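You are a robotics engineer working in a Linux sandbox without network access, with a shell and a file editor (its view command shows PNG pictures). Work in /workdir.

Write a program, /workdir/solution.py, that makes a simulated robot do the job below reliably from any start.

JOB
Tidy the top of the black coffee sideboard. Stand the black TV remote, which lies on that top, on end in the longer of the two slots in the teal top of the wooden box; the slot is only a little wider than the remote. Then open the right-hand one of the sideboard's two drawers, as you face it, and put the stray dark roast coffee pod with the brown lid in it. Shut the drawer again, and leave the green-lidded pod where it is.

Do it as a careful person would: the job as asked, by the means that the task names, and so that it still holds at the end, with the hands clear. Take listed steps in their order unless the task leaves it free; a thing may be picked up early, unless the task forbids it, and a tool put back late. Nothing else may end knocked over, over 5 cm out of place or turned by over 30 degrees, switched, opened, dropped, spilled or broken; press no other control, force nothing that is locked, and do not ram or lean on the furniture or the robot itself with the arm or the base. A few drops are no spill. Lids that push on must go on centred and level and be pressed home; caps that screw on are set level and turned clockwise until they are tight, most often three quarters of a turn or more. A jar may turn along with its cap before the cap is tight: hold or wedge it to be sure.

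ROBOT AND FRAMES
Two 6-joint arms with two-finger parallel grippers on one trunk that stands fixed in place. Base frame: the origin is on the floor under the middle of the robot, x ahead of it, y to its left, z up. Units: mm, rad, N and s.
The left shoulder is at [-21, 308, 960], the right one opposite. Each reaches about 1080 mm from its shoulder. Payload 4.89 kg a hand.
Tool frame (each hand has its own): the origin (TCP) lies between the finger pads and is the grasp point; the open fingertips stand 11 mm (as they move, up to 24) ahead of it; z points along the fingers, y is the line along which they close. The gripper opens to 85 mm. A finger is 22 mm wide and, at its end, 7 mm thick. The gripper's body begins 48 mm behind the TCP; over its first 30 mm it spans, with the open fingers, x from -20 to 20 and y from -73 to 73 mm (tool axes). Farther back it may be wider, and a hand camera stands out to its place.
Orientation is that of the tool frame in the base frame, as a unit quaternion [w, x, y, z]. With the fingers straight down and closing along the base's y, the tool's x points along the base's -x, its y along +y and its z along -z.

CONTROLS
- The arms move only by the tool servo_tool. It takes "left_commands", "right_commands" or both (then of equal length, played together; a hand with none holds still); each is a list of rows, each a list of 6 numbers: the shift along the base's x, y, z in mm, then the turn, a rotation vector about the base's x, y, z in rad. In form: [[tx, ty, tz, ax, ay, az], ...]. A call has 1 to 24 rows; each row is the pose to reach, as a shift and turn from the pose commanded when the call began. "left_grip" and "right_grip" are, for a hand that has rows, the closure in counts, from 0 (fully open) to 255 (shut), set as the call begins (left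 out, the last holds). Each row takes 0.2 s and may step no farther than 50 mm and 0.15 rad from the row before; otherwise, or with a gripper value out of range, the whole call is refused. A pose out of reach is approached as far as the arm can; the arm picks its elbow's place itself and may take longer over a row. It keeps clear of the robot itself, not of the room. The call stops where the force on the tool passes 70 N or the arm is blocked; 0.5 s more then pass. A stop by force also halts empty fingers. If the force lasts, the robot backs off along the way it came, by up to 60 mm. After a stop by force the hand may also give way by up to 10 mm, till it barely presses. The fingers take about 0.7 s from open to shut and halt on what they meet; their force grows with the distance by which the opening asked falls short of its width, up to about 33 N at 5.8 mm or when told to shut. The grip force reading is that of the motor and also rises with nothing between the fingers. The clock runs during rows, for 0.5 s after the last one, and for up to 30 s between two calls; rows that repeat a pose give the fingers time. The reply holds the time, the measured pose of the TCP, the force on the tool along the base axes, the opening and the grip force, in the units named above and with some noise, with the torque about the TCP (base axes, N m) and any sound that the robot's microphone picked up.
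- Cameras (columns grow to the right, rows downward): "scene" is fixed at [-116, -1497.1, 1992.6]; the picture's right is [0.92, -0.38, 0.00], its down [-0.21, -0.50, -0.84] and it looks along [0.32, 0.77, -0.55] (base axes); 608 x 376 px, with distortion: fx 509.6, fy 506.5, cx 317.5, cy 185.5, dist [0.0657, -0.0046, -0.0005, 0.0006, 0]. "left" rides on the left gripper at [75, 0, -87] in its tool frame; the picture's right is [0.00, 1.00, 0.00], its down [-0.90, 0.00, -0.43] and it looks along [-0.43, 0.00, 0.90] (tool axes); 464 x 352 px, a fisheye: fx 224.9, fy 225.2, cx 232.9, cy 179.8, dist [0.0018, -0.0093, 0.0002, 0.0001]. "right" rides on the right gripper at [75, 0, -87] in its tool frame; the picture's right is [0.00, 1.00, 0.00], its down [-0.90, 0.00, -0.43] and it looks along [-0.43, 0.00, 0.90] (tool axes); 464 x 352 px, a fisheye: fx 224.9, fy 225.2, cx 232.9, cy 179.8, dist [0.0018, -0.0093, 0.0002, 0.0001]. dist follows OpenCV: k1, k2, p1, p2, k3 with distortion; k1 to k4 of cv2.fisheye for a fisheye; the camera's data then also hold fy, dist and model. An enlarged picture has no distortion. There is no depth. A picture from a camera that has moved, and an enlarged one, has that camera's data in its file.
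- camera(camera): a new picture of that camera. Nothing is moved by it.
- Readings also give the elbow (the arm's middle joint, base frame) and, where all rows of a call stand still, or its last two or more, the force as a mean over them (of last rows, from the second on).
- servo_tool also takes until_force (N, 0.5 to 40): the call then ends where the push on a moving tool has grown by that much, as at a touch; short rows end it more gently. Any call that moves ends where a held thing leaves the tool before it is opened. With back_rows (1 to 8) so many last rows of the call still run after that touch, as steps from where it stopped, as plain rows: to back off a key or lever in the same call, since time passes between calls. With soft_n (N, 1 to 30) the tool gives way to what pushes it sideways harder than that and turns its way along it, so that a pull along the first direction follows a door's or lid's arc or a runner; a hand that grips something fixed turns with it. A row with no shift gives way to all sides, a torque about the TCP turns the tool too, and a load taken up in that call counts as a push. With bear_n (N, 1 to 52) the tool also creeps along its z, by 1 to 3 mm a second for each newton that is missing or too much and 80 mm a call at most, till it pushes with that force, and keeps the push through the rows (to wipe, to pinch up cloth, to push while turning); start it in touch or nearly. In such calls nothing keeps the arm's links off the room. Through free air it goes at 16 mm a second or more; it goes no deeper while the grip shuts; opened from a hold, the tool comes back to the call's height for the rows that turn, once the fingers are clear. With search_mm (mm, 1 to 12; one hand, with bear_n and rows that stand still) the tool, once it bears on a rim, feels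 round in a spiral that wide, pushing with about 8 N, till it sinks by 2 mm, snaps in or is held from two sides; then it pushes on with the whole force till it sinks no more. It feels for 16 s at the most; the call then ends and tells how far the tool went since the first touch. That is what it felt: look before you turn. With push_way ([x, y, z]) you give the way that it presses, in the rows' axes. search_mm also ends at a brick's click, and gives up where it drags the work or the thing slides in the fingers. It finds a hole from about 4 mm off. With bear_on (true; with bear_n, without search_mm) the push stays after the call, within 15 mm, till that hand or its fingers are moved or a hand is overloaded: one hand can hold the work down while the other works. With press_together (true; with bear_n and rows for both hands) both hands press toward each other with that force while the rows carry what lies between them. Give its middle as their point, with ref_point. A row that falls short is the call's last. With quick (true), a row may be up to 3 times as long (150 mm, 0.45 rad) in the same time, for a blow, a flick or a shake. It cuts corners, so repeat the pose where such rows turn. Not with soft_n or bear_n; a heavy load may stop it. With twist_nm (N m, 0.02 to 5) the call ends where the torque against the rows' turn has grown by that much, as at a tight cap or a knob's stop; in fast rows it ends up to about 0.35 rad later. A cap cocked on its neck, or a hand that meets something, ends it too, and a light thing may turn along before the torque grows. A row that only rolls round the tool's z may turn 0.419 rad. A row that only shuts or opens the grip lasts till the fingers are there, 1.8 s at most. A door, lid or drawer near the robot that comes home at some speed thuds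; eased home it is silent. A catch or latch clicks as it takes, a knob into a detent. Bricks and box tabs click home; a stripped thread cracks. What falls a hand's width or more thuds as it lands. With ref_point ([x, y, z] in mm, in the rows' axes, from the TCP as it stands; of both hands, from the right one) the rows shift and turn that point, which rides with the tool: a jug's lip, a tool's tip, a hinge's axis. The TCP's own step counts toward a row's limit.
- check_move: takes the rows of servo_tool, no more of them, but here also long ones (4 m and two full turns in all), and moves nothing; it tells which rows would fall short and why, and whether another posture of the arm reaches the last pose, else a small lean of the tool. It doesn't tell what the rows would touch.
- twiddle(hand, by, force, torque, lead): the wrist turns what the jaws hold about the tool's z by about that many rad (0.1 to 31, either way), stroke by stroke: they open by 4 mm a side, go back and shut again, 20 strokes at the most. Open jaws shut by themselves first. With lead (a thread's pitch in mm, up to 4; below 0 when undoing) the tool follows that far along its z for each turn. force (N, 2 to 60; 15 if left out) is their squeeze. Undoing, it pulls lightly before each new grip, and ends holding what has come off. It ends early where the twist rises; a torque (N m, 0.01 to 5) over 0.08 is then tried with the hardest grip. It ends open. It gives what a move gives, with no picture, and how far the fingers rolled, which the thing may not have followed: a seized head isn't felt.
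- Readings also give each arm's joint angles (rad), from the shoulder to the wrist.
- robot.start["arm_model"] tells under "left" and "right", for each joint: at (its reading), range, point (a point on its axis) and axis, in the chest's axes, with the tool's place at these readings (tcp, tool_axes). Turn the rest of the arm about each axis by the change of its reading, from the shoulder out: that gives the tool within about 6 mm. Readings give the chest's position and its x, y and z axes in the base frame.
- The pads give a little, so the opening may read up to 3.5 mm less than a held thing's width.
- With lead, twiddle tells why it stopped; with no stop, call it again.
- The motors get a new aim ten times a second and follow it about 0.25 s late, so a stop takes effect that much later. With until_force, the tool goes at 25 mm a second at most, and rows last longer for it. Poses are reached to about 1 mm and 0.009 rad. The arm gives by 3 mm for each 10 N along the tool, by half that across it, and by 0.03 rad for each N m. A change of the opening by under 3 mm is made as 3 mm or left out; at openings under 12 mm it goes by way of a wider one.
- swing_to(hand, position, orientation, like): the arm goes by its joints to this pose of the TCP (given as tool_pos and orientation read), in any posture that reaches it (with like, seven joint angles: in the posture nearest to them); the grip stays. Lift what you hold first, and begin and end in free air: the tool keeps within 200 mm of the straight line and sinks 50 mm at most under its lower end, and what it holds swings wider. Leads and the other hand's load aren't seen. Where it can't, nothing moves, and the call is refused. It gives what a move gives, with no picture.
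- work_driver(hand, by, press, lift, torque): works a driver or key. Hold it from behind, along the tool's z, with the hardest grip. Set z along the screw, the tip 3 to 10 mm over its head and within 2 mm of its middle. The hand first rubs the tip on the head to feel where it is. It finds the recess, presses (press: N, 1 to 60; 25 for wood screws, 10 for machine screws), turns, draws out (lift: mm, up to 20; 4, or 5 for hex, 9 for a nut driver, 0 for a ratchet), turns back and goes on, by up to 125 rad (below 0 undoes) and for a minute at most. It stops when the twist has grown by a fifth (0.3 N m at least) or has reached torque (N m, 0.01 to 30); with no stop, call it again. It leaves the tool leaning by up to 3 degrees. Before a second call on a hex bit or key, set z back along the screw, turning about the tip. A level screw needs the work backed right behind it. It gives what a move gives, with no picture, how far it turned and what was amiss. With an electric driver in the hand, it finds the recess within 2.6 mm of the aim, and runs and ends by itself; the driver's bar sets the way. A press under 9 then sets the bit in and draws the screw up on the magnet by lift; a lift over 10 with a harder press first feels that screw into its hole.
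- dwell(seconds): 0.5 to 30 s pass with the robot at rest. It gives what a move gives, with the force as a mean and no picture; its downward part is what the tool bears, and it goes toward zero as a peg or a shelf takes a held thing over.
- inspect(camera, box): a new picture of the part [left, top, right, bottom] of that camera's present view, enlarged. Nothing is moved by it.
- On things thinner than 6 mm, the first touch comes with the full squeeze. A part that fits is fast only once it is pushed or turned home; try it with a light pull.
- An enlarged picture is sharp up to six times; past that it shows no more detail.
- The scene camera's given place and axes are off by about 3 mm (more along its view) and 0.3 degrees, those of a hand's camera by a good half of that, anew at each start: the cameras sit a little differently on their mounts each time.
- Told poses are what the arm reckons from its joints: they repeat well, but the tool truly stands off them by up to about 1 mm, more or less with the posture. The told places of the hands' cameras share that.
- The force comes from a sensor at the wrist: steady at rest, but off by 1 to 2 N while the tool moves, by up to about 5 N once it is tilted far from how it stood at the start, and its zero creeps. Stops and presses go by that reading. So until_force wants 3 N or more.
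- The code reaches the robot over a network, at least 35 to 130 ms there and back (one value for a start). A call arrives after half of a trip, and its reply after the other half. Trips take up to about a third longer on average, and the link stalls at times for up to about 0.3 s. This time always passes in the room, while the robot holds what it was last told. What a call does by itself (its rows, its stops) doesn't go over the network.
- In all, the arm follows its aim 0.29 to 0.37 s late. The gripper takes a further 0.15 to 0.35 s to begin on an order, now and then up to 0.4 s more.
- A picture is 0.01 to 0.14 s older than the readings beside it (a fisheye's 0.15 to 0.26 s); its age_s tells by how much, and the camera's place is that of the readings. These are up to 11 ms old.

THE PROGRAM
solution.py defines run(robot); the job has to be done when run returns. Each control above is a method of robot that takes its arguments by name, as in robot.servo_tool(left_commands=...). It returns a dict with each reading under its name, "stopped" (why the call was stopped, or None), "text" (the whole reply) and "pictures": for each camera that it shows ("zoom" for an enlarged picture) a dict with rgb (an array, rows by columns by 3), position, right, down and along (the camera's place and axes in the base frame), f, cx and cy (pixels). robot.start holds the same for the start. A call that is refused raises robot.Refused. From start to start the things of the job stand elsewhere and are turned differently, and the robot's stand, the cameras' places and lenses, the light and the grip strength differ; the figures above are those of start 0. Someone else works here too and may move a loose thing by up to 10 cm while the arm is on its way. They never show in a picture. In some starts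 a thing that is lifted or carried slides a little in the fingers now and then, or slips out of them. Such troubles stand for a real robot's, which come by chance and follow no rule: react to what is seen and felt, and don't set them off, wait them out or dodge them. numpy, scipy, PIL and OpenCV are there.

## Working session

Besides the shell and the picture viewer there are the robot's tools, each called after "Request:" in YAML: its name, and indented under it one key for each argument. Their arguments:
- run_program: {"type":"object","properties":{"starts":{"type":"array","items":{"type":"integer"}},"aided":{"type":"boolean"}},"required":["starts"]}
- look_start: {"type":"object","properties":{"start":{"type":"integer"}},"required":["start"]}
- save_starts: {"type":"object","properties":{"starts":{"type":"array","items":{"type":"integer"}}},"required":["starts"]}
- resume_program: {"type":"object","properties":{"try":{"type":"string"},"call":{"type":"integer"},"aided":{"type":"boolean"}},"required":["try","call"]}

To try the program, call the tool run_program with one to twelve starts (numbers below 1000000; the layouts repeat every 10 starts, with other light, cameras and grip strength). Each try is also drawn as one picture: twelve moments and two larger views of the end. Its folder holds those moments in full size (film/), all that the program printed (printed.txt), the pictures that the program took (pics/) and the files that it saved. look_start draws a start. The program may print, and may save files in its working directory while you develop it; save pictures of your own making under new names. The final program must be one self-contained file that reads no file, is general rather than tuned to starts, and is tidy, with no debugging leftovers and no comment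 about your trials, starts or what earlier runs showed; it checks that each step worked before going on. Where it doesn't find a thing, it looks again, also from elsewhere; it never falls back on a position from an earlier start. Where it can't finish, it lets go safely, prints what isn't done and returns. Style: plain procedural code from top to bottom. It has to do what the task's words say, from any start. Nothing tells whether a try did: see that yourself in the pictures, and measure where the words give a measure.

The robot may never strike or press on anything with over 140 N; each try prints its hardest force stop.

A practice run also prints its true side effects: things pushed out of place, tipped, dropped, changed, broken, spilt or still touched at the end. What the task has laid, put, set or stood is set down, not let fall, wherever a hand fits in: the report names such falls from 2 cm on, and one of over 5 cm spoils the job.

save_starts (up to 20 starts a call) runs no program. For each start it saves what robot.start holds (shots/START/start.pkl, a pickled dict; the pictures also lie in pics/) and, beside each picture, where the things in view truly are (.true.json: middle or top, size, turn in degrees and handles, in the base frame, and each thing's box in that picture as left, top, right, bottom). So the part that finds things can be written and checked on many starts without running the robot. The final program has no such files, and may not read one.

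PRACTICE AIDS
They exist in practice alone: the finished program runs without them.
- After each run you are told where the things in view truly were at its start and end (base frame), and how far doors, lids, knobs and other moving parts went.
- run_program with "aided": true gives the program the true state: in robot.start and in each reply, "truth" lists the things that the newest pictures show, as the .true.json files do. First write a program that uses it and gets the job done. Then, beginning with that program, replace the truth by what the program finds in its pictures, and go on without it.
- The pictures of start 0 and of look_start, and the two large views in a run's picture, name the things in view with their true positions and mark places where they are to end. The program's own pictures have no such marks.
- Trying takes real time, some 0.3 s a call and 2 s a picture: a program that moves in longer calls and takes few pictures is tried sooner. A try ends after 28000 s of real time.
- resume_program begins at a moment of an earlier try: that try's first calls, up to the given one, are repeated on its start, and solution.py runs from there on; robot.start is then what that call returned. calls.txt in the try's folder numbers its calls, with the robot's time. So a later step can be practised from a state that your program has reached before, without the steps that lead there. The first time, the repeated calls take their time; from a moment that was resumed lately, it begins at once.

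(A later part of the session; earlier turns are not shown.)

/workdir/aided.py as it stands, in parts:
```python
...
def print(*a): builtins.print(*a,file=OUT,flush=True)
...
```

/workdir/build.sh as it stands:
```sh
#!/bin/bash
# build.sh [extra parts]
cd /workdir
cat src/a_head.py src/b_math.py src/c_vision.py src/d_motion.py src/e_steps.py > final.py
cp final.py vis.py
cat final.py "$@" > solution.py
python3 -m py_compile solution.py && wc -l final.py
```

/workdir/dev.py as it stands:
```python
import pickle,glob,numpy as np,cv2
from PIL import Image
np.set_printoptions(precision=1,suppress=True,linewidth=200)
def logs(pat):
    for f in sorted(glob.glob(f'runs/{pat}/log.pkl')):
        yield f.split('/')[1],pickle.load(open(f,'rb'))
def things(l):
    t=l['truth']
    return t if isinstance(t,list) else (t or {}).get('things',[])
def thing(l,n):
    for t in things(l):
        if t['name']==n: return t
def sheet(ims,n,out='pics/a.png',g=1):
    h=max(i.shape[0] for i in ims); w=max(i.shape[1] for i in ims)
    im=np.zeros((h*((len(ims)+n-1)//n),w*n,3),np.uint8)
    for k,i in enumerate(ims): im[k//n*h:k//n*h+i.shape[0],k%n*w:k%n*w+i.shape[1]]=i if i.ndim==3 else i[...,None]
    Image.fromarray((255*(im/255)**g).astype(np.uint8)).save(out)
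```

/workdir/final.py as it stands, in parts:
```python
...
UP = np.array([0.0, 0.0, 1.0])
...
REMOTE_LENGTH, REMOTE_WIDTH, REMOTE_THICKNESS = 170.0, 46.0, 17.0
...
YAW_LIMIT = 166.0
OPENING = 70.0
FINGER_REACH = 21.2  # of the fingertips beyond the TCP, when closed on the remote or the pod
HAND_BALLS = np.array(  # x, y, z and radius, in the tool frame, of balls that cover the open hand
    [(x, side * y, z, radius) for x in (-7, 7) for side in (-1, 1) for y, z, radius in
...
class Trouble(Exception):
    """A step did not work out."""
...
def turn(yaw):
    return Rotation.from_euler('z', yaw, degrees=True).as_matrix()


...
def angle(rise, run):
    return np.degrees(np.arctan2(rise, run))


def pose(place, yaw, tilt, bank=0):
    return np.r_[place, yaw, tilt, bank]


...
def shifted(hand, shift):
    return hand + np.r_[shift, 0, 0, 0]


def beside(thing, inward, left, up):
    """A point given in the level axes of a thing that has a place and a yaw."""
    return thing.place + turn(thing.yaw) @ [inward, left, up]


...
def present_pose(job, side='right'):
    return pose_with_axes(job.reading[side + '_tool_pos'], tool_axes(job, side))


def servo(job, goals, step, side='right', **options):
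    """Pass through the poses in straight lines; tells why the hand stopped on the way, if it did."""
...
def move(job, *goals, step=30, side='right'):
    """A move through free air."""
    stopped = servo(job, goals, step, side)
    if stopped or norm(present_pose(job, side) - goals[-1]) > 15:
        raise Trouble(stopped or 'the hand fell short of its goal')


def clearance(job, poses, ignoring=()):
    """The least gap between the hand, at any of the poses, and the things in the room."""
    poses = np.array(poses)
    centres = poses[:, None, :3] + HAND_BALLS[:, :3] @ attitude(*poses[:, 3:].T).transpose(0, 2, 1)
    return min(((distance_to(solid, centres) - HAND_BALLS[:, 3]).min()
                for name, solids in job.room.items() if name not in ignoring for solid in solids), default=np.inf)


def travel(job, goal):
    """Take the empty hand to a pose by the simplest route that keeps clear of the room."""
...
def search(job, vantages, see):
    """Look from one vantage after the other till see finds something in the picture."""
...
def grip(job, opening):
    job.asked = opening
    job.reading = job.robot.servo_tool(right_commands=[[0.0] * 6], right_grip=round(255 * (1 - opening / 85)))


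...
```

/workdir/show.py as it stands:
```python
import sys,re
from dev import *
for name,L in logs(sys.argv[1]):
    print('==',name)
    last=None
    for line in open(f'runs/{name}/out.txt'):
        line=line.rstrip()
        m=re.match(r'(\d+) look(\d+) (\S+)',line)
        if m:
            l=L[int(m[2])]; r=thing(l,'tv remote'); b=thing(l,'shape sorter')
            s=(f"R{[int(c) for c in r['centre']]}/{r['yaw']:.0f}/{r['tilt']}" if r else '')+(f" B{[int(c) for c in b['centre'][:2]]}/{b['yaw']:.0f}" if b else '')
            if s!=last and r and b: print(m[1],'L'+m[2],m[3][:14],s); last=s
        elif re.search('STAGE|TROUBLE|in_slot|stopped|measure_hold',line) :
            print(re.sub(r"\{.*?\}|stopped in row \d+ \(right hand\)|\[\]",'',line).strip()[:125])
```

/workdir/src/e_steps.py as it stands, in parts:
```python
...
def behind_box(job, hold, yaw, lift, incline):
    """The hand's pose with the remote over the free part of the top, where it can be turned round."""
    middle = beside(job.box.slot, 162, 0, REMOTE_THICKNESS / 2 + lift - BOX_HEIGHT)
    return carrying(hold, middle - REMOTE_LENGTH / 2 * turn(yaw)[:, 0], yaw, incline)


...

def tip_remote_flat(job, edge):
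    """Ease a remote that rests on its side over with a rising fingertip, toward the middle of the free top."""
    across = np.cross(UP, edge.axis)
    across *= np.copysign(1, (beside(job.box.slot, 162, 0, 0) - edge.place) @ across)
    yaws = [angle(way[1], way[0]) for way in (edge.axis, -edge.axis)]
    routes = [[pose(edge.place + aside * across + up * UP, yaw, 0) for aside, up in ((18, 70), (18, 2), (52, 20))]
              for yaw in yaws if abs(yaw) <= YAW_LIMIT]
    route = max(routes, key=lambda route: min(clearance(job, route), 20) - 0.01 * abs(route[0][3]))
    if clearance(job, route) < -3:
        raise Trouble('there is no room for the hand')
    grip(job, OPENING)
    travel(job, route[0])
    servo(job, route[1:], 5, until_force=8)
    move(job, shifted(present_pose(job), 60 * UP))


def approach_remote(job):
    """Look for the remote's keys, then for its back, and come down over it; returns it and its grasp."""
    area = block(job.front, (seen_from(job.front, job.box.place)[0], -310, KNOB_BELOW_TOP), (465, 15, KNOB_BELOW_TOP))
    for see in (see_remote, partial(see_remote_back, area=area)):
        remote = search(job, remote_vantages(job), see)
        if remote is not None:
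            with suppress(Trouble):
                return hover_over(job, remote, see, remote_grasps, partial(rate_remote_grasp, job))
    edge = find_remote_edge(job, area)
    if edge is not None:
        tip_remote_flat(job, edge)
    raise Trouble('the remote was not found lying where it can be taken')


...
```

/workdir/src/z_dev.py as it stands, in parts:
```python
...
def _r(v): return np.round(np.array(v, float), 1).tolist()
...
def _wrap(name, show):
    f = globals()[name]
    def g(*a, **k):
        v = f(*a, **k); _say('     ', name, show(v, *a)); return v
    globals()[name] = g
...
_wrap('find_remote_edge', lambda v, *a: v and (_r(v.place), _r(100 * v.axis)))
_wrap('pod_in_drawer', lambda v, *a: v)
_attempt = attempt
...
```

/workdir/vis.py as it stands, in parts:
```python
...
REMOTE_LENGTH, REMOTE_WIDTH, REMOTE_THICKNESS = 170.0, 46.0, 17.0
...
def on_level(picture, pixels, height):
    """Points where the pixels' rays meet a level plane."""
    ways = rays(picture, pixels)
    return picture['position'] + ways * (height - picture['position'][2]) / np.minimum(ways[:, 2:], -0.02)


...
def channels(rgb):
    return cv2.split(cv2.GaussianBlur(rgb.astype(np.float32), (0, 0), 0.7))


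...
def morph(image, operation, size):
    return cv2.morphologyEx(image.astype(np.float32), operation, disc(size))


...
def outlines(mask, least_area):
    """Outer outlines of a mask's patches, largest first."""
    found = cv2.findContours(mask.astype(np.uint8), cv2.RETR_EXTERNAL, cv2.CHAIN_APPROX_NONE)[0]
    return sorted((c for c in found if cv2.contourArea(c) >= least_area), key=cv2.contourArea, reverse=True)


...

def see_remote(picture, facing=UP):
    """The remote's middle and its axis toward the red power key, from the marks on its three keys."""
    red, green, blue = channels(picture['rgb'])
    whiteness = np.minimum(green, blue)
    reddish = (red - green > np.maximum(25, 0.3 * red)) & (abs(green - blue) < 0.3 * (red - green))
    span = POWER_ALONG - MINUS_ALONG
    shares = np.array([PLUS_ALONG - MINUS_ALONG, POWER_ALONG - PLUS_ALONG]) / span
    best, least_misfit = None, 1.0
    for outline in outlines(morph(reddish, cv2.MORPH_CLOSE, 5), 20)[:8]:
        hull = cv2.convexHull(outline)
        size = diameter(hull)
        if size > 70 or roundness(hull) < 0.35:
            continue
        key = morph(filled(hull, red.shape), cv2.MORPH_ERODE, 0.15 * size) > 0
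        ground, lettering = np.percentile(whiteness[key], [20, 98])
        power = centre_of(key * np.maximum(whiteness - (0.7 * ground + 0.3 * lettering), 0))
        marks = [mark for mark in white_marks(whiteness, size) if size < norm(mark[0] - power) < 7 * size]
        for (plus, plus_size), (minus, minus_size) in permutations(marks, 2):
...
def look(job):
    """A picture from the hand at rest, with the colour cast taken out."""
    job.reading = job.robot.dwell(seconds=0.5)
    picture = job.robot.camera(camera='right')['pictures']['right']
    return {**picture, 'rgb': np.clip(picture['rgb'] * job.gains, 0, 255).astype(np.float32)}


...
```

Request:
resume_program:
  try: "016_start17"
  call: 196
  aided: true

```text
start 17: the program ran to its end; ended at 664 s after 284 calls; force stops 0; side effects: none; picture: runs/018_start17/film.png
truly, at the start (base frame, mm): tv remote middle [808.0, -303.0, 928.0], turned 27.0 degrees; long sorter hole top [630.0, -261.0, 926.0], turned 90.0 degrees; coffee pod drawer middle [645.0, -120.0, 802.0], slid to 0.0 (shut 0.0, open 288.0); dark roast coffee pod middle [526.0, -173.0, 941.0], turned -89.0 degrees; cup size dial middle [575.0, -72.0, 1137.0], turned to 0.0 degrees (shut 0.0, open 100.0); brew button middle [588.0, 15.0, 1114.0], slid to -0.0 (shut 0.0, open 2.0); brewer lid middle [683.0, -30.0, 1200.0], turned to -0.0 degrees (shut 0.0, open 80.0); shape sorter middle [630.0, -310.0, 958.0], turned 90.0 degrees; pod coffee brewer middle [710.0, 32.0, 1050.0], turned -90.0 degrees; brewer water tank middle [765.0, 115.0, 1042.0], turned -90.0 degrees
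truly, at the end (base frame, mm): tv remote middle [631.0, -262.0, 1012.0], turned 89.0 degrees; long sorter hole top [630.0, -261.0, 926.0], turned 90.0 degrees; coffee pod drawer middle [645.0, -120.0, 802.0], slid to -0.0 (shut 0.0, open 288.0); dark roast coffee pod middle [577.0, -87.0, 792.0], turned -99.0 degrees; cup size dial middle [575.0, -72.0, 1137.0], turned to 0.0 degrees (shut 0.0, open 100.0); brew button middle [588.0, 15.0, 1114.0], slid to -0.0 (shut 0.0, open 2.0); shape sorter middle [630.0, -310.0, 958.0], turned 90.0 degrees; frother button middle [570.0, 310.0, 941.0], slid to -0.0 (shut 0.0, open 2.0); brewer lid middle [683.0, -30.0, 1200.0], turned to -0.0 degrees (shut 0.0, open 80.0); milk frother base middle [630.0, 310.0, 943.0], turned -90.0 degrees; brewer water tank middle [765.0, 115.0, 1042.0], turned -90.0 degrees; decaf coffee pod middle [570.0, 470.0, 941.0], turned -90.0 degrees; pod coffee brewer middle [710.0, 32.0, 1050.0], turned -90.0 degrees
truly, parts that move: coffee pod drawer slides from 0 (shut) to 288 (open) mm: 0 at the start, 0 to 200.7 on the way, -0 at the end; cup size dial turns from 0 (shut) to 100 (open) degrees: 0 at the start, 0 to 0 on the way, 0 at the end; brew button slides from 0 (shut) to 2 (open) mm: -0 at the start, -0 to -0 on the way, -0 at the end; brewer lid turns from 0 (shut) to 80 (open) degrees: -0 at the start, -0 to -0 on the way, -0 at the end; volume down button slides from 0 (shut) to 2 (open) mm: -0 at the start, -0 to -0 on the way, -0 at the end; volume up button slides from 0 (shut) to 2 (open) mm: -0 at the start, -0 to -0 on the way, -0 at the end; remote power button slides from 0 (shut) to 2 (open) mm: -0 at the start, -0 to -0 on the way, -0 at the end; frother button slides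 from 0 (shut) to 2 (open) mm: -0 at the start, -0 to -0 on the way, -0 at the end
362 stand_rem the remote was not found lying where it can b
415 stand_rem slip
481 stand_rem slip
```

```bash
cd /workdir && python3 show.py 018_start17 2>/dev/null | tail -40; grep -v "look" runs/018_start17/out.txt | cut -c1-160 | sed -n 8,70p
```

```text
== 018_start17
254 L0 search<find_bo R[807, -223, 943]/99/90 B[630, -310]/90
TROUBLE Trouble('the remote was not found lying where it can be taken')
369 L21 search<measure R[812, -262, 932]/99/180 B[630, -310]/90
413 L31 measure_hold<g R[812, -263, 932]/98/179 B[630, -310]/90
measure_hold ([120.0, -0.0, 15.2], 0.0, 'SAME')
415   servo move  off [-0.7, 4.8, 2.0, 7.2, -0.2, 0.0] F [0.1, -0.2, 2.7] w 30.4 : the held  ['heard: click, click, click, cl
TROUBLE Trouble(': the held thing left the tool; the commanded pose is now the measured one')
424 L32 find_remote_in R[805, -257, 932]/98/180 B[630, -310]/90
find_remote_in_slot None
474 L45 measure_hold<g R[804, -256, 932]/98/180 B[630, -310]/90
measure_hold ([120.0, -0.0, 15.2], 0.0, 'SAME')
477 L46 measure_hold<g R[791, -262, 949]/89/179 B[630, -310]/90
measure_hold ([120.0, -0.0, 15.2], 0.0, 'SAME')
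481   servo move  off [78.0, 0.7, -2.4, 0.2, -15.8, 0.2] F [-1.4, 1.5, 0.8] w 30.4 : the held ['heard: thud, click, thud, cli
TROUBLE Trouble(': the held thing left the tool; the commanded pose is now the measured one')
490 L47 find_remote_in R[829, -268, 932]/81/180 B[630, -310]/90
find_remote_in_slot None
544 L60 measure_hold<g R[828, -268, 932]/81/180 B[630, -310]/90
measure_hold ([125.0, -0.0, 15.2], 0.0, 'SAME')
548 L61 measure_hold<g R[792, -262, 950]/90/179 B[630, -310]/90
measure_hold ([125.0, -0.0, 15.2], 0.0, 'SAME')
554 L62 measure_hold<g R[628, -262, 1111]/90/90 B[630, -310]/90
measure_hold ([125.0, -0.0, 15.2], 0.0, 'SAME')
562   servo set_down  off [-0.1, 0.5, 19.9, -0.2, 0.0, 0.0] F [-1.4, 1.7, 0.5] w 46.1 : the forc
564   servo set_down  off [-0.4, 0.7, 19.9, -0.2, 0.2, -0.2] F [-2.3, 1.6, 0.9] w 46.1 : the force
571 L63 find_remote_in R[631, -262, 1012]/89/90 B[630, -310]/90
find_remote_in_slot ([633.4, -264.4, 1010.4], [0.8, 3.3, 99.9], 1.9)
628   servo set_down  off [0.4, -0.0, 15.1, -0.1, -0.2, -0.1] F [-0.8, -0.3, 0.3] w 48.0 : the forc
629   servo set_down  off [0.2, -0.5, 15.1, -0.1, -0.2, 0.0] F [-0.4, 0.1, 0.0] w 48.0 : the force
656   servo slide_drawer  off [-14.6, 1.4, -0.6, 0.0, -0.4, -0.3] F [-1.7, 0.1, 0.1] w 29.6 : the forc ['heard: thud']
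      measure_box ([632.1, -262.2, 995.7], 0.1)
      find_remote_edge ([807.4, -219.7, 961.7], [98.7, 16.1, 0.0])
      grip (70.0, 70.1, 0.0)
361   servo tip_remote_flat {'until_force': 8} off [0.4, 0.1, -0.1, 0.0, 0.3, -0.1] F [-0.1, 0.4, -0.9] w 70.1  ['heard: click, click']
TROUBLE Trouble('the remote was not found lying where it can be taken')
      grip (70.0, 70.1, 0.0)
STEP stand_remote
      measure_box ([632.1, -262.1, 995.2], 0.2)
      grip (70.0, 70.1, 0.0)
      hover_over ([814.4, -262.7, 929.2], [849.0, -257.1, 944.4, 9.2, 0.0, 0.0], 'clear', 33.6)
410   servo close_on {'until_force': 8} off [0.1, 0.2, 0.2, -0.2, -0.1, -0.2] F [-0.6, 0.0, 0.1] w 70.1  []
      grip (30, 46.4, 39.1)
      measure_hold ([120.0, -0.0, 15.2], 0.0, 'SAME')
415   servo move {} off [-0.7, 4.8, 2.0, 7.2, -0.2, 0.0] F [0.1, -0.2, 2.7] w 30.4 stopped in row 5 (right hand): the held  ['heard: click, click, click, click'
TROUBLE Trouble('stopped in row 5 (right hand): the held thing left the tool; the commanded pose is now the measured one')
      grip (70.0, 70.4, 0.2)
STEP stand_remote
      find_remote_in_slot None
      measure_box ([632.2, -262.5, 995.9], 0.2)
      grip (70.0, 70.4, 0.0)
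      hover_over ([806.3, -256.7, 929.2], [840.8, -251.1, 944.4, 9.2, 0.0, 0.0], 'clear', 41.7)
471   servo close_on {'until_force': 8} off [0.5, 0.2, 0.3, 0.4, -0.1, -0.3] F [-0.5, -0.4, 0.3] w 70.4  []
      grip (30, 46.4, 38.8)
      measure_hold ([120.0, -0.0, 15.2], 0.0, 'SAME')
      measure_hold ([120.0, -0.0, 15.2], 0.0, 'SAME')
481   servo move {} off [78.0, 0.7, -2.4, 0.2, -15.8, 0.2] F [-1.4, 1.5, 0.8] w 30.4 stopped in row 16 (right hand): the held ['heard: thud, click, thud, click'
TROUBLE Trouble('stopped in row 16 (right hand): the held thing left the tool; the commanded pose is now the measured one')
      grip (70.0, 70.4, 0.0)
STEP stand_remote
      find_remote_in_slot None
      measure_box ([631.9, -262.3, 995.6], 0.2)
      grip (70.0, 70.4, 0.0)
      hover_over ([830.5, -268.6, 929.2], [870.0, -274.7, 944.4, -8.8, 0.0, 0.0], 'clear', 12.6)
541   servo close_on {'until_force': 8} off [-0.8, 0.3, -0.4, -0.1, -0.2, 0.1] F [-0.2, -0.5, -0.1] w 70.4  []
      grip (30, 46.1, 39.5)
      measure_hold ([125.0, -0.0, 15.2], 0.0, 'SAME')
      measure_hold ([125.0, -0.0, 15.2], 0.0, 'SAME')
      measure_hold ([125.0, -0.0, 15.2], 0.0, 'SAME')
559   servo set_down {'until_force': 6} off [-0.4, -0.3, 0.7, -0.2, 0.0, 0.0] F [-1.4, 1.4, -0.7] w 46.1  []
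562   servo set_down {'until_force': 4} off [-0.1, 0.5, 19.9, -0.2, 0.0, 0.0] F [-1.4, 1.7, 0.5] w 46.1 stopped in row 13 (right hand): the forc []
564   servo set_down {'until_force': 4} off [-0.4, 0.7, 19.9, -0.2, 0.2, -0.2] F [-2.3, 1.6, 0.9] w 46.1 stopped in row 4 (right hand): the force []
      set_down 4.9
      grip (70.0, 70.1, 0.1)
      find_remote_in_slot ([633.4, -264.4, 1010.4], [0.8, 3.3, 99.9], 1.9)
STEP open_drawer
      grip (70.0, 70.1, 0.0)
      find_knob ([487.9, -120.5, 813.7], -0.4)
588   servo close_on {'until_force': 8} off [-0.3, -0.2, -0.0, 0.2, 0.0, -0.1] F [-1.1, 0.3, 0.3] w 70.1  []
      grip (15, 29.6, 39.1)
595   servo slide_drawer {'soft_n': 6} off [3.9, 2.4, 0.1, -0.8, 0.2, 0.2] F [10.2, 6.9, 0.8] w 29.6  []
      grip (70.0, 69.6, 0.0)
      find_knob ([287.1, -121.0, 813.7], 200.4)
STEP stow_pod
      find_pod ([524.5, -173.5, 918.7], True)
      grip (70.0, 69.6, 0.0)
      hover_over ([526.4, -172.9, 918.7], [526.4, -172.9, 963.7, 10.0, 0.0, 0.0], 'clear', 22.1)
614   servo close_on {'until_force': 8} off [0.0, 0.2, -0.1, 0.3, 0.0, 0.2] F [-0.6, -0.8, 0.5] w 69.6  []
      grip (42.0, 48.0, 17.7)
624   servo set_down {'until_force': 6} off [0.7, 0.1, 0.2, -0.1, 0.2, -0.2] F [-0.2, -0.5, 0.2] w 48.0  []
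628   servo set_down {'until_force': 4} off [0.4, -0.0, 15.1, -0.1, -0.2, -0.1] F [-0.8, -0.3, 0.3] w 48.0 stopped in row 18 (right hand): the forc []
629   servo set_down {'until_force': 4} off [0.2, -0.5, 15.1, -0.1, -0.2, 0.0] F [-0.4, 0.1, 0.0] w 48.0 stopped in row 4 (right hand): the force []
      set_down 0.1
      grip (70.0, 70.4, 0.0)
```

View /workdir/runs/018_start17/film.png

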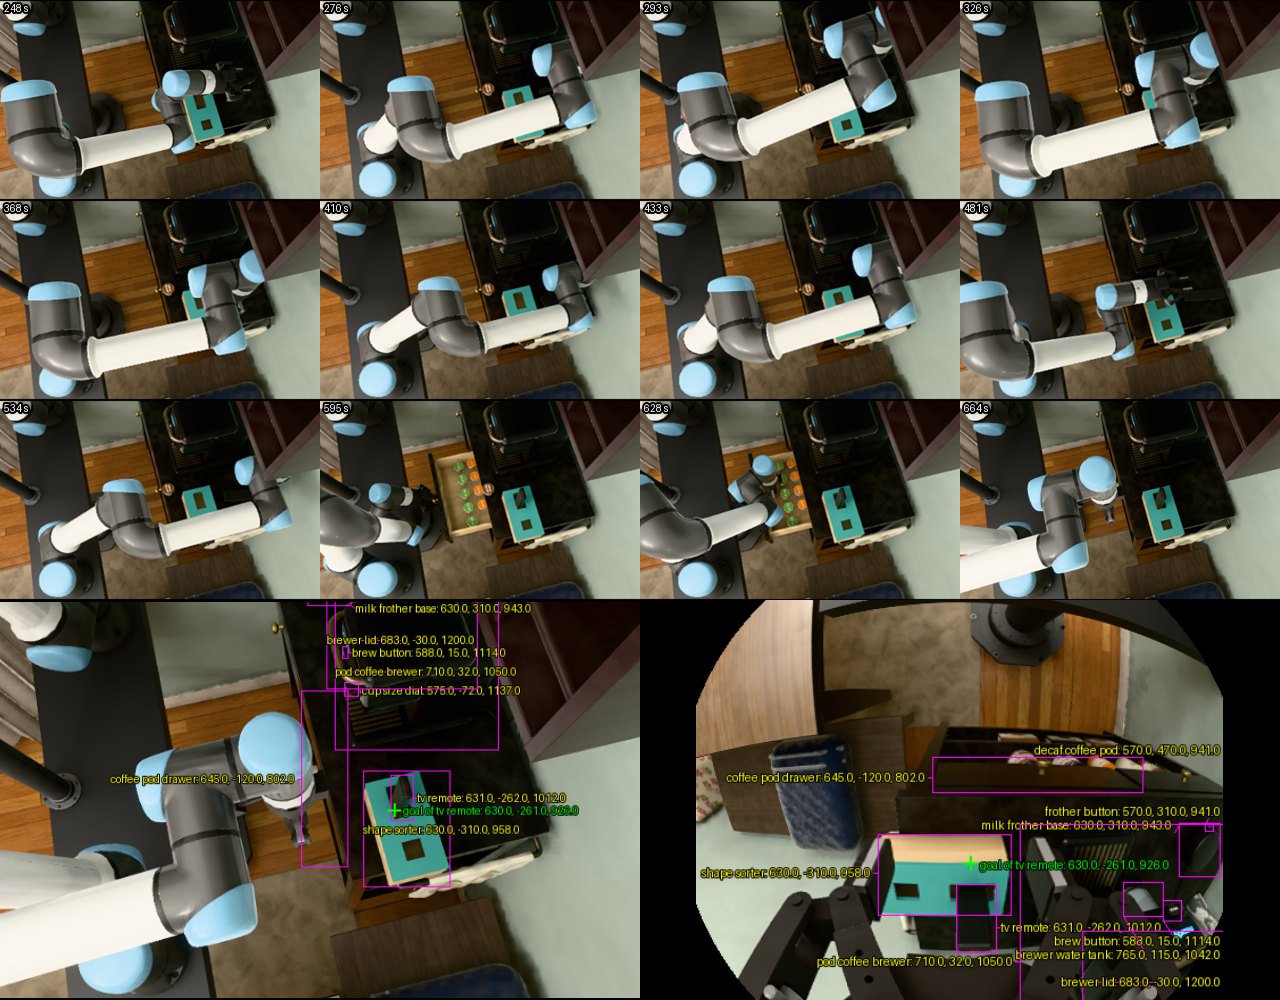

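```bash
cd /workdir && echo "--- drawer sounds"; grep -h "slide_drawer {'until_force'" runs/*/out.txt | sed -E 's/.*\[(.heard[^]]*)?\]$/S:\1/' | sort | uniq -c; grep -H "slide_drawer" runs/*/out.txt | grep heard | sed -E 's/stopped in row ([0-9]+) \(right hand\)/row \1/' | cut -c6-190 | head -12
echo "--- clicks"; for f in runs/01[0-6]*/out.txt runs/00[5-9]*/out.txt; do grep -A6 "heard.*click" $f | grep -E "heard|look" | sed -E "s/.*(heard[^]]*).*/\1/; s/.*(R\[[^ ]* [^ ]* [^ ]*).*/\1/" | head -4 | tr '\n' ' ' | sed "s|^|$f |"; grep -q "heard.*click" $f && echo; done | cut -c1-200 | head -30
```

```text
--- drawer sounds
     34 S:
      2 S:'heard: thud'
010_start5/out.txt:201   servo slide_drawer {'until_force': 15} off [-15.6, 3.1, 0.0, 0.1, -0.8] F [3.4, 0.8, -3.2] w 29.5 row 24: the forc ['heard: thud']
018_start17/out.txt:656   servo slide_drawer {'until_force': 15} off [-14.6, 1.4, -0.6, 0.0, -0.4, -0.3] F [-1.7, 0.1, 0.1] w 29.6 row 24: the forc ['heard: thud']
--- clicks
runs/010_start3/out.txt heard: click' R[784, -265, 968]/85/151 
runs/010_start4/out.txt heard: click' R[621, -264, 1000]/-91/127 R[621, -264, 1000]/-91/127 R[621, -264, 1000]/-91/127 
runs/014_start3/out.txt heard: click' R[624, -266, 1000]/-91/127 R[624, -266, 1000]/-91/127 R[624, -266, 1000]/-91/127 
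runs/016_start18/out.txt heard: click' R[853, -265, 932]/37/180 R[853, -265, 932]/37/180 R[853, -265, 932]/37/180 
runs/007_start9/out.txt heard: click' R[796, -263, 928]/-90/0 R[796, -263, 928]/-90/0 
runs/009_start12/out.txt heard: click, click, click' R[787, -315, 932]/91/180 R[787, -315, 932]/91/180 
```

```bash
cd /workdir && python3 - <<'E'
p='src/e_steps.py'
s=open(p).read()
a=s.index('def tip_remote_flat'); b=s.index('def approach_remote')
new='''def yaws_along(line):
    return [yaw for yaw in (angle(line[1], line[0]), angle(-line[1], -line[0])) if abs(yaw) <= YAW_LIMIT]


def find_remote_back(job, edge):
    """The way in which the back of a remote on its side faces, by whether its keys show from one side."""
    view = max((pose(edge.place + turn(yaw) @ [-50, 0, 60], yaw, 0) for yaw in yaws_along(np.cross(UP, edge.axis))),
               key=lambda view: clearance(job, [view]))
    ahead = turn(view[3])[:, 0]
    return -ahead if search(job, [view], partial(see_remote, facing=-ahead)) is None else ahead


def tip_remote_flat(job, edge):
    """Ease a remote that rests on its side over with a rising fingertip; onto its back, if there is room."""
    way = find_remote_back(job, edge)
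    if (edge.place - beside(job.box.slot, TURNING_SPOT, 0, 0)) @ way > 55:
        way = -way
    routes = [[pose(edge.place + aside * way + up * UP, yaw, 0) for aside, up in ((18, 70), (18, 2), (52, 20))]
              for yaw in yaws_along(edge.axis)]
    route = max(routes, key=lambda route: min(clearance(job, route), 20) - 0.01 * abs(route[0][3]))
    if clearance(job, route) < -3:
        raise Trouble('there is no room for the hand')
    grip(job, OPENING)
    travel(job, route[0])
    servo(job, route[1:], 5, until_force=8)
    move(job, shifted(present_pose(job), 60 * UP))


'''
s=s[:a]+new+s[b:]
s=s.replace("beside(job.box.slot, 162, 0, REMOTE_THICKNESS","beside(job.box.slot, TURNING_SPOT, 0, REMOTE_THICKNESS")
open(p,'w').write(s)
p='src/a_head.py'
s=open(p).read()
s=s.replace("OPENING = 70.0\n","OPENING = 70.0\nTURNING_SPOT = 162.0  # how far behind the slot the remote is turned round\n")
open(p,'w').write(s)
p='src/z_dev.py'
s=open(p).read()
s=s.replace("_wrap('pod_in_drawer'","_wrap('find_remote_back', lambda v, *a: _r(100 * v))\n_wrap('pod_in_drawer'")
open(p,'w').write(s)
E
./build.sh src/z_dev.py; awk 'length>120{print FILENAME": "FNR}' final.py
```

```text
1083 final.py
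final.py: 846
```

Request:
resume_program:
  try: "016_start17"
  call: 196
  aided: true

```text
start 17: the program ran to its end; ended at 540 s after 186 calls; force stops 0; side effects: none; picture: runs/019_start17/film.png
truly, at the start (base frame, mm): tv remote middle [808.0, -303.0, 928.0], turned 27.0 degrees; long sorter hole top [630.0, -261.0, 926.0], turned 90.0 degrees; coffee pod drawer middle [645.0, -120.0, 802.0], slid to 0.0 (shut 0.0, open 288.0); dark roast coffee pod middle [526.0, -173.0, 941.0], turned -89.0 degrees; cup size dial middle [575.0, -72.0, 1137.0], turned to 0.0 degrees (shut 0.0, open 100.0); brew button middle [588.0, 15.0, 1114.0], slid to -0.0 (shut 0.0, open 2.0); brewer lid middle [683.0, -30.0, 1200.0], turned to -0.0 degrees (shut 0.0, open 80.0); shape sorter middle [630.0, -310.0, 958.0], turned 90.0 degrees; pod coffee brewer middle [710.0, 32.0, 1050.0], turned -90.0 degrees; brewer water tank middle [765.0, 115.0, 1042.0], turned -90.0 degrees
truly, at the end (base frame, mm): tv remote middle [631.0, -260.0, 1012.0], turned 91.0 degrees; long sorter hole top [630.0, -261.0, 926.0], turned 90.0 degrees; coffee pod drawer middle [645.0, -120.0, 802.0], slid to -0.0 (shut 0.0, open 288.0); dark roast coffee pod middle [576.0, -87.0, 792.0], turned -98.0 degrees; cup size dial middle [575.0, -72.0, 1137.0], turned to 0.0 degrees (shut 0.0, open 100.0); brew button middle [588.0, 15.0, 1114.0], slid to -0.0 (shut 0.0, open 2.0); shape sorter middle [630.0, -310.0, 958.0], turned 90.0 degrees; frother button middle [570.0, 310.0, 941.0], slid to -0.0 (shut 0.0, open 2.0); brewer lid middle [683.0, -30.0, 1200.0], turned to -0.0 degrees (shut 0.0, open 80.0); milk frother base middle [630.0, 310.0, 943.0],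 turned -90.0 degrees; brewer water tank middle [765.0, 115.0, 1042.0], turned -90.0 degrees; decaf coffee pod middle [570.0, 470.0, 941.0], turned -90.0 degrees; pod coffee brewer middle [710.0, 32.0, 1050.0], turned -90.0 degrees
truly, parts that move: coffee pod drawer slides from 0 (shut) to 288 (open) mm: 0 at the start, 0 to 199.3 on the way, -0 at the end; cup size dial turns from 0 (shut) to 100 (open) degrees: 0 at the start, 0 to 0 on the way, 0 at the end; brew button slides from 0 (shut) to 2 (open) mm: -0 at the start, -0 to -0 on the way, -0 at the end; brewer lid turns from 0 (shut) to 80 (open) degrees: -0 at the start, -0 to -0 on the way, -0 at the end; volume down button slides from 0 (shut) to 2 (open) mm: -0 at the start, -0 to -0 on the way, -0 at the end; volume up button slides from 0 (shut) to 2 (open) mm: -0 at the start, -0 to -0 on the way, -0 at the end; remote power button slides from 0 (shut) to 2 (open) mm: -0 at the start, -0 to -0 on the way, -0 at the end; frother button slides from 0 (shut) to 2 (open) mm: -0 at the start, -0 to -0 on the way, -0 at the end
367 stand_rem the remote was not found lying where it can b
```

```bash
cd /workdir && grep -A14 "find_remote_edge (" runs/019_start17/out.txt | cut -c1-170; sed -n 846p final.py; grep "slide_drawer" runs/019_start17/out.txt | cut -c1-170; python3 - <<'E'
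from dev import *
import cv2
for name,L in logs('019_start17'):
    for i,l in enumerate(L):
        if 'find_remote_back' in l['tag']:
            cv2.imwrite('pics/edge_side.png', l['pic']['rgb'][...,::-1]); print(i)
E
```

```text
      find_remote_edge ([808.5, -220.0, 961.7], [98.7, 16.2, 0.0])
357 look21 search<find_remote_back<g [817, -269, 1022, 99, 0, 0] R[807, -223, 943]/99/90 P[526, -173, 941]/-89/0 D0
      find_remote_back [16.2, -98.7, -0.0]
      grip (70.0, 70.1, 0.1)
366   servo tip_remote_flat {'until_force': 8} off [-0.4, 0.1, 0.1, 0.3, 0.1, -0.1] F [-0.8, -0.4, -0.5] w 70.1  ['heard: click, click']
TROUBLE Trouble('the remote was not found lying where it can be taken')
      grip (70.0, 70.1, 0.0)
STEP stand_remote
374 look22 search<measure_box<g [701, -310, 1136, 0, 0, 0] R[812, -261, 932]/99/180 P[526, -173, 941]/-89/0 D0
      measure_box ([632.0, -262.1, 995.5], 0.2)
378 look23 search<approach_remote<pick_remote [782, -263, 1131, 0, 0, 0] R[812, -261, 932]/99/180 P[526, -173, 941]/-89/0 D0
383 look24 search<approach_remote<pick_remote [783, -260, 1165, -90, 0, 0] R[812, -261, 932]/99/180 P[526, -173, 941]/-89/0 D0
391 look25 search<approach_remote<pick_remote [782, -281, 1165, 90, 0, 0] R[812, -261, 932]/99/180 P[526, -173, 941]/-89/0 D0
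395 look26 search<approach_remote<pick_remote [712, -212, 1196, 0, 0, 0] R[812, -261, 932]/99/180 P[526, -173, 941]/-89/0 D0
398 look27 search<approach_remote<pick_remote [672, -292, 1196, 0, 0, 0] R[812, -261, 932]/99/180 P[526, -173, 941]/-89/0 D0
    """The hand's poses before a leaning remote, at the grasp, with the remote eased off the rim, and with it upright."""
470   servo slide_drawer {'soft_n': 6} off [4.8, 2.3, -0.1, -0.6, 0.3, 0.2] F [10.2, 6.6, 0.7] w 29.6  []
527   servo slide_drawer {'soft_n': 6} off [-2.6, 1.2, -0.1, 0.6, -0.8, 0.1] F [-12.0, -6.7, 2.4] w 29.6  []
532   servo slide_drawer {'until_force': 15} off [-15.4, 1.1, -0.0, 0.1, -0.4, -0.1] F [-1.9, -3.1, 0.1] w 29.6 stopped in row 24 (right hand): the forc []
21
```

View /workdir/pics/edge_side.png

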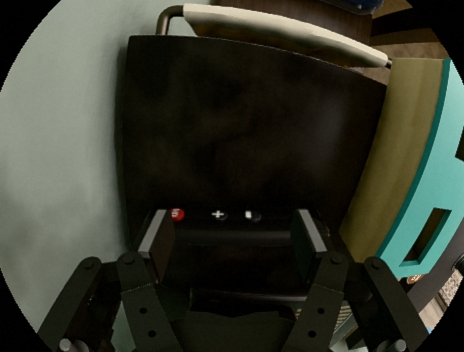

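```bash
cd /workdir && python3 - <<'E'
p='src/e_steps.py'
s=open(p).read()
s=s.replace("turn(yaw) @ [-50, 0, 60], yaw, 0)","turn(yaw) @ [-25, 0, 80], yaw, 25)")
s=s.replace('''"""The hand's poses before a leaning remote, at the grasp, with the remote eased off the rim, and with it upright."""''','''"""The hand's poses: before a leaning remote, at the grasp, with it eased off the rim, and with it upright."""''')
open(p,'w').write(s)
E
./build.sh src/z_dev.py; awk 'length>120{print FILENAME": "FNR}' final.py
```

```text
1083 final.py
```

Request:
resume_program:
  try: "016_start17"
  call: 196
  aided: true

```text
start 17: the program ran to its end; ended at 624 s after 243 calls; force stops 0; side effects: none; picture: runs/020_start17/film.png
truly, at the start (base frame, mm): tv remote middle [808.0, -303.0, 928.0], turned 27.0 degrees; long sorter hole top [630.0, -261.0, 926.0], turned 90.0 degrees; coffee pod drawer middle [645.0, -120.0, 802.0], slid to 0.0 (shut 0.0, open 288.0); dark roast coffee pod middle [526.0, -173.0, 941.0], turned -89.0 degrees; cup size dial middle [575.0, -72.0, 1137.0], turned to 0.0 degrees (shut 0.0, open 100.0); brew button middle [588.0, 15.0, 1114.0], slid to -0.0 (shut 0.0, open 2.0); brewer lid middle [683.0, -30.0, 1200.0], turned to -0.0 degrees (shut 0.0, open 80.0); shape sorter middle [630.0, -310.0, 958.0], turned 90.0 degrees; pod coffee brewer middle [710.0, 32.0, 1050.0], turned -90.0 degrees; brewer water tank middle [765.0, 115.0, 1042.0], turned -90.0 degrees
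truly, at the end (base frame, mm): tv remote middle [636.0, -262.0, 1012.0], turned 90.0 degrees; long sorter hole top [630.0, -261.0, 926.0], turned 90.0 degrees; coffee pod drawer middle [645.0, -120.0, 802.0], slid to -0.0 (shut 0.0, open 288.0); dark roast coffee pod middle [577.0, -88.0, 792.0], turned -103.0 degrees; cup size dial middle [575.0, -72.0, 1137.0], turned to 0.0 degrees (shut 0.0, open 100.0); brew button middle [588.0, 15.0, 1114.0], slid to -0.0 (shut 0.0, open 2.0); shape sorter middle [630.0, -310.0, 958.0], turned 90.0 degrees; frother button middle [570.0, 310.0, 941.0], slid to -0.0 (shut 0.0, open 2.0); brewer lid middle [683.0, -30.0, 1200.0], turned to -0.0 degrees (shut 0.0, open 80.0); milk frother base middle [630.0, 310.0, 943.0], turned -90.0 degrees; brewer water tank middle [765.0, 115.0, 1042.0], turned -90.0 degrees; decaf coffee pod middle [570.0, 470.0, 941.0], turned -90.0 degrees; pod coffee brewer middle [710.0, 32.0, 1050.0], turned -90.0 degrees
truly, parts that move: coffee pod drawer slides from 0 (shut) to 288 (open) mm: 0 at the start, 0 to 199.2 on the way, -0 at the end; cup size dial turns from 0 (shut) to 100 (open) degrees: 0 at the start, 0 to 0 on the way, 0 at the end; brew button slides from 0 (shut) to 2 (open) mm: -0 at the start, -0 to -0 on the way, -0 at the end; brewer lid turns from 0 (shut) to 80 (open) degrees: -0 at the start, -0 to -0 on the way, -0 at the end; volume down button slides from 0 (shut) to 2 (open) mm: -0 at the start, -0 to -0 on the way, -0 at the end; volume up button slides from 0 (shut) to 2 (open) mm: -0 at the start, -0 to -0 on the way, -0 at the end; remote power button slides from 0 (shut) to 2 (open) mm: -0 at the start, -0 to -0 on the way, -0 at the end; frother button slides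 from 0 (shut) to 2 (open) mm: -0 at the start, -0 to -0 on the way, -0 at the end
353 stand_rem there is no room for the hand
453 stand_rem the remote was not found lying where it can b
```

```bash
cd /workdir && grep -A9 "find_remote_edge (" runs/020_start17/out.txt | cut -c1-150;  grep -B3 -A22 "hover_over (\[8" runs/020_start17/out.txt | cut -c1-150
```

```text
      find_remote_edge ([808.1, -219.1, 961.7], [98.7, 15.9, 0.0])
353 look21 search<find_remote_back<g [812, -244, 1042, 99, 25, 0] R[807, -223, 943]/99/90 P[526, -173, 941]/-89/0 D0
      find_remote_back [-15.9, 98.7, 0.0]
TROUBLE Trouble('there is no room for the hand')
      grip (70.0, 70.1, 0.0)
STEP stand_remote
363 look22 search<measure_box<g [702, -310, 1136, 0, 0, 0] R[807, -223, 943]/99/90 P[526, -173, 941]/-89/0 D0
      measure_box ([632.1, -262.0, 995.9], 0.1)
365 look23 search<approach_remote<pick_remote [782, -262, 1130, 0, 0, 0] R[807, -223, 943]/99/90 P[526, -173, 941]/-89/0 D0
370 look24 search<approach_remote<pick_remote [783, -262, 1166, -90, 0, 0] R[807, -223, 943]/99/90 P[526, -173, 941]/-89/0 D0
--
      find_remote_edge ([807.4, -219.1, 961.7], [98.7, 15.9, 0.0])
442 look38 search<find_remote_back<g [810, -245, 1042, 99, 25, 0] R[807, -223, 943]/99/90 P[526, -173, 941]/-89/0 D0
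      find_remote_back [15.9, -98.7, -0.0]
      grip (70.0, 70.1, 0.1)
452   servo tip_remote_flat {'until_force': 8} off [-0.5, -0.7, 0.5, 0.5, -0.1, 0.2] F [-1.0, 0.0, -0.1] w 70.1  ['heard: click, click']
TROUBLE Trouble('the remote was not found lying where it can be taken')
      grip (70.0, 70.1, 0.1)
STEP stand_remote
461 look39 search<measure_box<g [703, -311, 1136, 0, 0, 0] R[812, -262, 932]/99/180 P[526, -173, 941]/-89/0 D0
      measure_box ([632.1, -261.7, 996.0], 0.3)
      grip (70.0, 70.1, 0.0)
495 look47 hover_over<g<approach_remote [850, -258, 1035, 10, 0, 0] R[812, -262, 932]/99/180 P[526, -173, 941]/-89/0 D0
498 look48 hover_over<g<approach_remote [850, -257, 975, 9, 0, 0] R[812, -262, 932]/99/180 P[526, -173, 941]/-89/0 D0
      hover_over ([814.2, -263.1, 929.2], [848.8, -257.5, 944.4, 9.2, 0.0, 0.0], 'clear', 34.3)
501   servo close_on {'until_force': 8} off [0.1, 0.6, -0.2, 0.0, -0.0, -0.1] F [-0.6, -0.1, 0.2] w 70.1  []
      grip (30, 46.4, 38.7)
504 look49 measure_hold<g<pick_remote [849, -257, 944, 9, 0, 0] R[812, -263, 932]/98/180 P[526, -173, 941]/-89/0 D0
      measure_hold ([120.0, 0.0, 15.2], 0.0, 'SAME')
508 look50 measure_hold<g<pick_remote [829, -261, 962, 0, 0, 0] R[792, -261, 947]/90/176 P[526, -173, 941]/-89/0 D0
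      measure_hold ([120.0, 0.0, 15.2], 0.0, 'SAME')
514 look51 measure_hold<g<lower_into_slot [616, -262, 1148, 0, 90, 0] R[632, -262, 1110]/90/86 P[526, -173, 941]/-89/0 D0
      measure_hold ([120.0, 0.0, 15.2], 0.0, 'SAME')
519   servo set_down {'until_force': 6} off [-0.4, -0.5, 0.2, 0.1, 0.0, 0.0] F [-1.2, 1.8, 0.1] w 46.1  []
522   servo set_down {'until_force': 4} off [-0.3, -0.3, 20.6, -0.1, 0.0, 0.0] F [-1.6, 0.9, 0.4] w 46.1 stopped in row 13 (right hand): the forc []
523   servo set_down {'until_force': 4} off [-0.3, -0.2, 20.6, -0.1, 0.0, 0.0] F [-1.6, 0.7, 1.2] w 46.1 stopped in row 3 (right hand): the force []
      set_down 5.6
      grip (70.0, 70.1, 0.0)
531 look52 find_remote_in_slot<g<stand_remote [616, -312, 1186, 0, 0, 0] R[636, -262, 1012]/90/89 P[526, -173, 941]/-89/0 D0
533 look53 find_remote_in_slot<g<stand_remote [723, -331, 1186, 0, 0, 0] R[636, -262, 1012]/90/89 P[526, -173, 941]/-89/0 D0
536 look54 find_remote_in_slot<g<stand_remote [682, -202, 1186, 0, 0, 0] R[636, -262, 1012]/90/89 P[526, -173, 941]/-89/0 D0
      find_remote_in_slot ([639.6, -264.3, 1011.1], [-2.1, 4.2, 99.9], 2.7)
STEP open_drawer
      grip (70.0, 70.1, 0.1)
543 look55 search<find_knob<g [458, -121, 911, 0, 35, 0] R[636, -262, 1012]/90/89 P[526, -173, 941]/-89/0 D0
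      find_knob ([487.8, -121.1, 813.7], 0.4)
548   servo close_on {'until_force': 8} off [1.1, -0.7, 0.1, -0.2, -0.1, 0.1] F [-1.6, 0.4, 0.9] w 70.1  []
```

```bash
cd /workdir && python3 - <<'E'
p='src/e_steps.py'
s=open(p).read()
s=s.replace('''    ahead = turn(view[3])[:, 0]
    return -ahead if search(job, [view], partial(see_remote, facing=-ahead)) is None else ahead
''','''    travel(job, view)
    return turn(view[3])[:, 0] * (1 if see_power_key(look(job), edge) else -1)
''')
s=s.replace("by whether its keys show from one side","by whether its red key shows from one side")
s=s.replace('''    routes = [[pose(edge.place + aside * way + up * UP, yaw, 0) for aside, up in ((18, 70), (18, 2), (52, 20))]
              for yaw in yaws_along(edge.axis)]
''','''    stroke = [edge.place + aside * way + up * UP for aside, up in ((-17, 70), (-17, 2), (17, 20))]
    routes = [[pose(point - finger * way, yaw, 0) for point in stroke]
              for yaw, finger in product(yaws_along(edge.axis), (OPENING / 2 + 7, -OPENING / 2))]
''')
open(p,'w').write(s)
p='src/c_vision.py'
s=open(p).read()
s=s.replace('''def see_remote(picture, facing=UP):''','''def red_patches(picture):
    red, green, blue = channels(picture['rgb'])
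    reddish = (red - green > np.maximum(25, 0.3 * red)) & (abs(green - blue) < 0.3 * (red - green))
    return outlines(morph(reddish, cv2.MORPH_CLOSE, 5), 20)[:8]


def see_power_key(picture, edge):
    """Whether the red key shows on a remote that rests on its side."""
    return any(norm(on_level(picture, outline, edge.place[2] - REMOTE_WIDTH / 2).mean(axis=0) - edge.place) < 80
               for outline in red_patches(picture))


def see_remote(picture, facing=UP):''')
s=s.replace('''    whiteness = np.minimum(green, blue)
    reddish = (red - green > np.maximum(25, 0.3 * red)) & (abs(green - blue) < 0.3 * (red - green))
''','''    whiteness = np.minimum(green, blue)
''')
s=s.replace("    for outline in outlines(morph(reddish, cv2.MORPH_CLOSE, 5), 20)[:8]:\n        hull","    for outline in red_patches(picture):\n        hull")
open(p,'w').write(s)
E
./build.sh src/z_dev.py; awk 'length>120{print FILENAME": "FNR}' final.py; python3 - <<'E'
from dev import *
import vis, numpy as np
from types import SimpleNamespace as S
for pat in ('019_start17','020_start17'):
  for name,L in logs(pat):
    for i,l in enumerate(L):
        if 'find_remote_back' in l['tag']:
            p=dict(l['pic']); p['rgb']=p['rgb'].astype(np.float32)
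            e=S(place=np.array([808,-219.,961.7]))
            print(name,i,vis.see_power_key(p,e),[np.round(vis.on_level(p,o,938.7).mean(0)-e.place) for o in vis.red_patches(p)])
E
```

```text
1095 final.py
019_start17 21 True [array([ 54.,  -1., -23.])]
020_start17 21 True [array([ 56.,   1., -23.])]
020_start17 38 True [array([ 56.,   2., -23.])]
```

Request:
resume_program:
  try: "016_start17"
  call: 196
  aided: true

```text
start 17: the program ran to its end; ended at 519 s after 168 calls; force stops 0; side effects: none; picture: runs/021_start17/film.png
truly, at the start (base frame, mm): tv remote middle [808.0, -303.0, 928.0], turned 27.0 degrees; long sorter hole top [630.0, -261.0, 926.0], turned 90.0 degrees; coffee pod drawer middle [645.0, -120.0, 802.0], slid to 0.0 (shut 0.0, open 288.0); dark roast coffee pod middle [526.0, -173.0, 941.0], turned -89.0 degrees; cup size dial middle [575.0, -72.0, 1137.0], turned to 0.0 degrees (shut 0.0, open 100.0); brew button middle [588.0, 15.0, 1114.0], slid to -0.0 (shut 0.0, open 2.0); brewer lid middle [683.0, -30.0, 1200.0], turned to -0.0 degrees (shut 0.0, open 80.0); shape sorter middle [630.0, -310.0, 958.0], turned 90.0 degrees; pod coffee brewer middle [710.0, 32.0, 1050.0], turned -90.0 degrees; brewer water tank middle [765.0, 115.0, 1042.0], turned -90.0 degrees
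truly, at the end (base frame, mm): tv remote middle [631.0, -262.0, 1012.0], turned -90.0 degrees; long sorter hole top [630.0, -261.0, 926.0], turned 90.0 degrees; coffee pod drawer middle [645.0, -120.0, 802.0], slid to 0.0 (shut 0.0, open 288.0); dark roast coffee pod middle [578.0, -87.0, 792.0], turned -99.0 degrees; remote power button middle [622.0, -262.0, 1067.0], slid to -0.0 (shut 0.0, open 2.0); volume up button middle [622.0, -262.0, 1027.0], slid to -0.0 (shut 0.0, open 2.0); cup size dial middle [575.0, -72.0, 1137.0], turned to 0.0 degrees (shut 0.0, open 100.0); brew button middle [588.0, 15.0, 1114.0], slid to -0.0 (shut 0.0, open 2.0); volume down button middle [622.0, -262.0, 997.0], slid to -0.0 (shut 0.0, open 2.0); shape sorter middle [630.0, -310.0, 958.0], turned 90.0 degrees; frother button middle [570.0, 310.0, 941.0], slid to -0.0 (shut 0.0, open 2.0); brewer lid middle [683.0, -30.0, 1200.0], turned to -0.0 degrees (shut 0.0, open 80.0); milk frother base middle [630.0, 310.0, 943.0], turned -90.0 degrees; brewer water tank middle [765.0, 115.0, 1042.0], turned -90.0 degrees; decaf coffee pod middle [570.0, 470.0, 941.0], turned -90.0 degrees; pod coffee brewer middle [710.0, 32.0, 1050.0], turned -90.0 degrees
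truly, parts that move: coffee pod drawer slides from 0 (shut) to 288 (open) mm: 0 at the start, 0 to 199.4 on the way, 0 at the end; cup size dial turns from 0 (shut) to 100 (open) degrees: 0 at the start, 0 to 0 on the way, 0 at the end; brew button slides from 0 (shut) to 2 (open) mm: -0 at the start, -0 to -0 on the way, -0 at the end; brewer lid turns from 0 (shut) to 80 (open) degrees: -0 at the start, -0 to -0 on the way, -0 at the end; volume down button slides from 0 (shut) to 2 (open) mm: -0 at the start, -0 to -0 on the way, -0 at the end; volume up button slides from 0 (shut) to 2 (open) mm: -0 at the start, -0 to -0 on the way, -0 at the end; remote power button slides from 0 (shut) to 2 (open) mm: -0 at the start, -0 to -0 on the way, -0 at the end; frother button slides from 0 (shut) to 2 (open) mm: -0 at the start, -0 to -0 on the way, -0 at the end
370 stand_rem the remote was not found lying where it can b
```

```bash
cd /workdir && grep -A9 "find_remote_edge (" runs/021_start17/out.txt | cut -c1-150
./build.sh; awk 'length>120{print FILENAME": "FNR}' solution.py
python3 - <<'E'
import ast,re
src=open('/workdir/solution.py').read()
t=ast.parse(src)
defs=set()
for n in t.body:
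    if isinstance(n,(ast.FunctionDef,ast.ClassDef)): defs.add(n.name)
    elif isinstance(n,ast.Assign):
        for x in ast.walk(n.targets[0]):
            if isinstance(x,ast.Name): defs.add(x.id)
    elif isinstance(n,(ast.Import,ast.ImportFrom)):
        for a in n.names: defs.add(a.asname or a.name)
used={x.id for x in ast.walk(t) if isinstance(x,ast.Name) and isinstance(x.ctx,ast.Load)}
print('unused:',defs-used)
for f in ast.walk(t):
    if isinstance(f,ast.FunctionDef):
        st={x.id for x in ast.walk(f) if isinstance(x,ast.Name) and isinstance(x.ctx,ast.Store)}|{a.arg for a in f.args.args}
        ld={x.id for x in ast.walk(f) if isinstance(x,ast.Name) and isinstance(x.ctx,ast.Load)}
        if st-ld-{'_'}: print(f.name, st-ld-{'_'})
print(re.findall(r'open\(|truth|pickle|imwrite|debug|TODO',src))
E
```

```text
      find_remote_edge ([808.0, -219.2, 961.7], [98.7, 15.9, 0.0])
360 look21 find_remote_back<g<tip_remote_flat [812, -244, 1042, 99, 25, 0] R[807, -223, 943]/99/90 P[526, -173, 941]/-89/0 D0
      find_remote_back [-15.9, 98.7, 0.0]
      grip (70.0, 70.1, 0.0)
369   servo tip_remote_flat {'until_force': 8} off [-0.1, -0.5, -0.1, 0.1, -0.1, 0.0] F [-0.6, -0.2, -0.3] w 70.1  []
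TROUBLE Trouble('the remote was not found lying where it can be taken')
      grip (70.0, 70.1, 0.0)
STEP stand_remote
378 look22 search<measure_box<g [704, -310, 1136, 0, 0, 0] R[803, -193, 928]/-83/0 P[526, -173, 941]/-89/0 D0
      measure_box ([632.2, -262.4, 995.6], 0.3)
1095 final.py
unused: set()
[]
```

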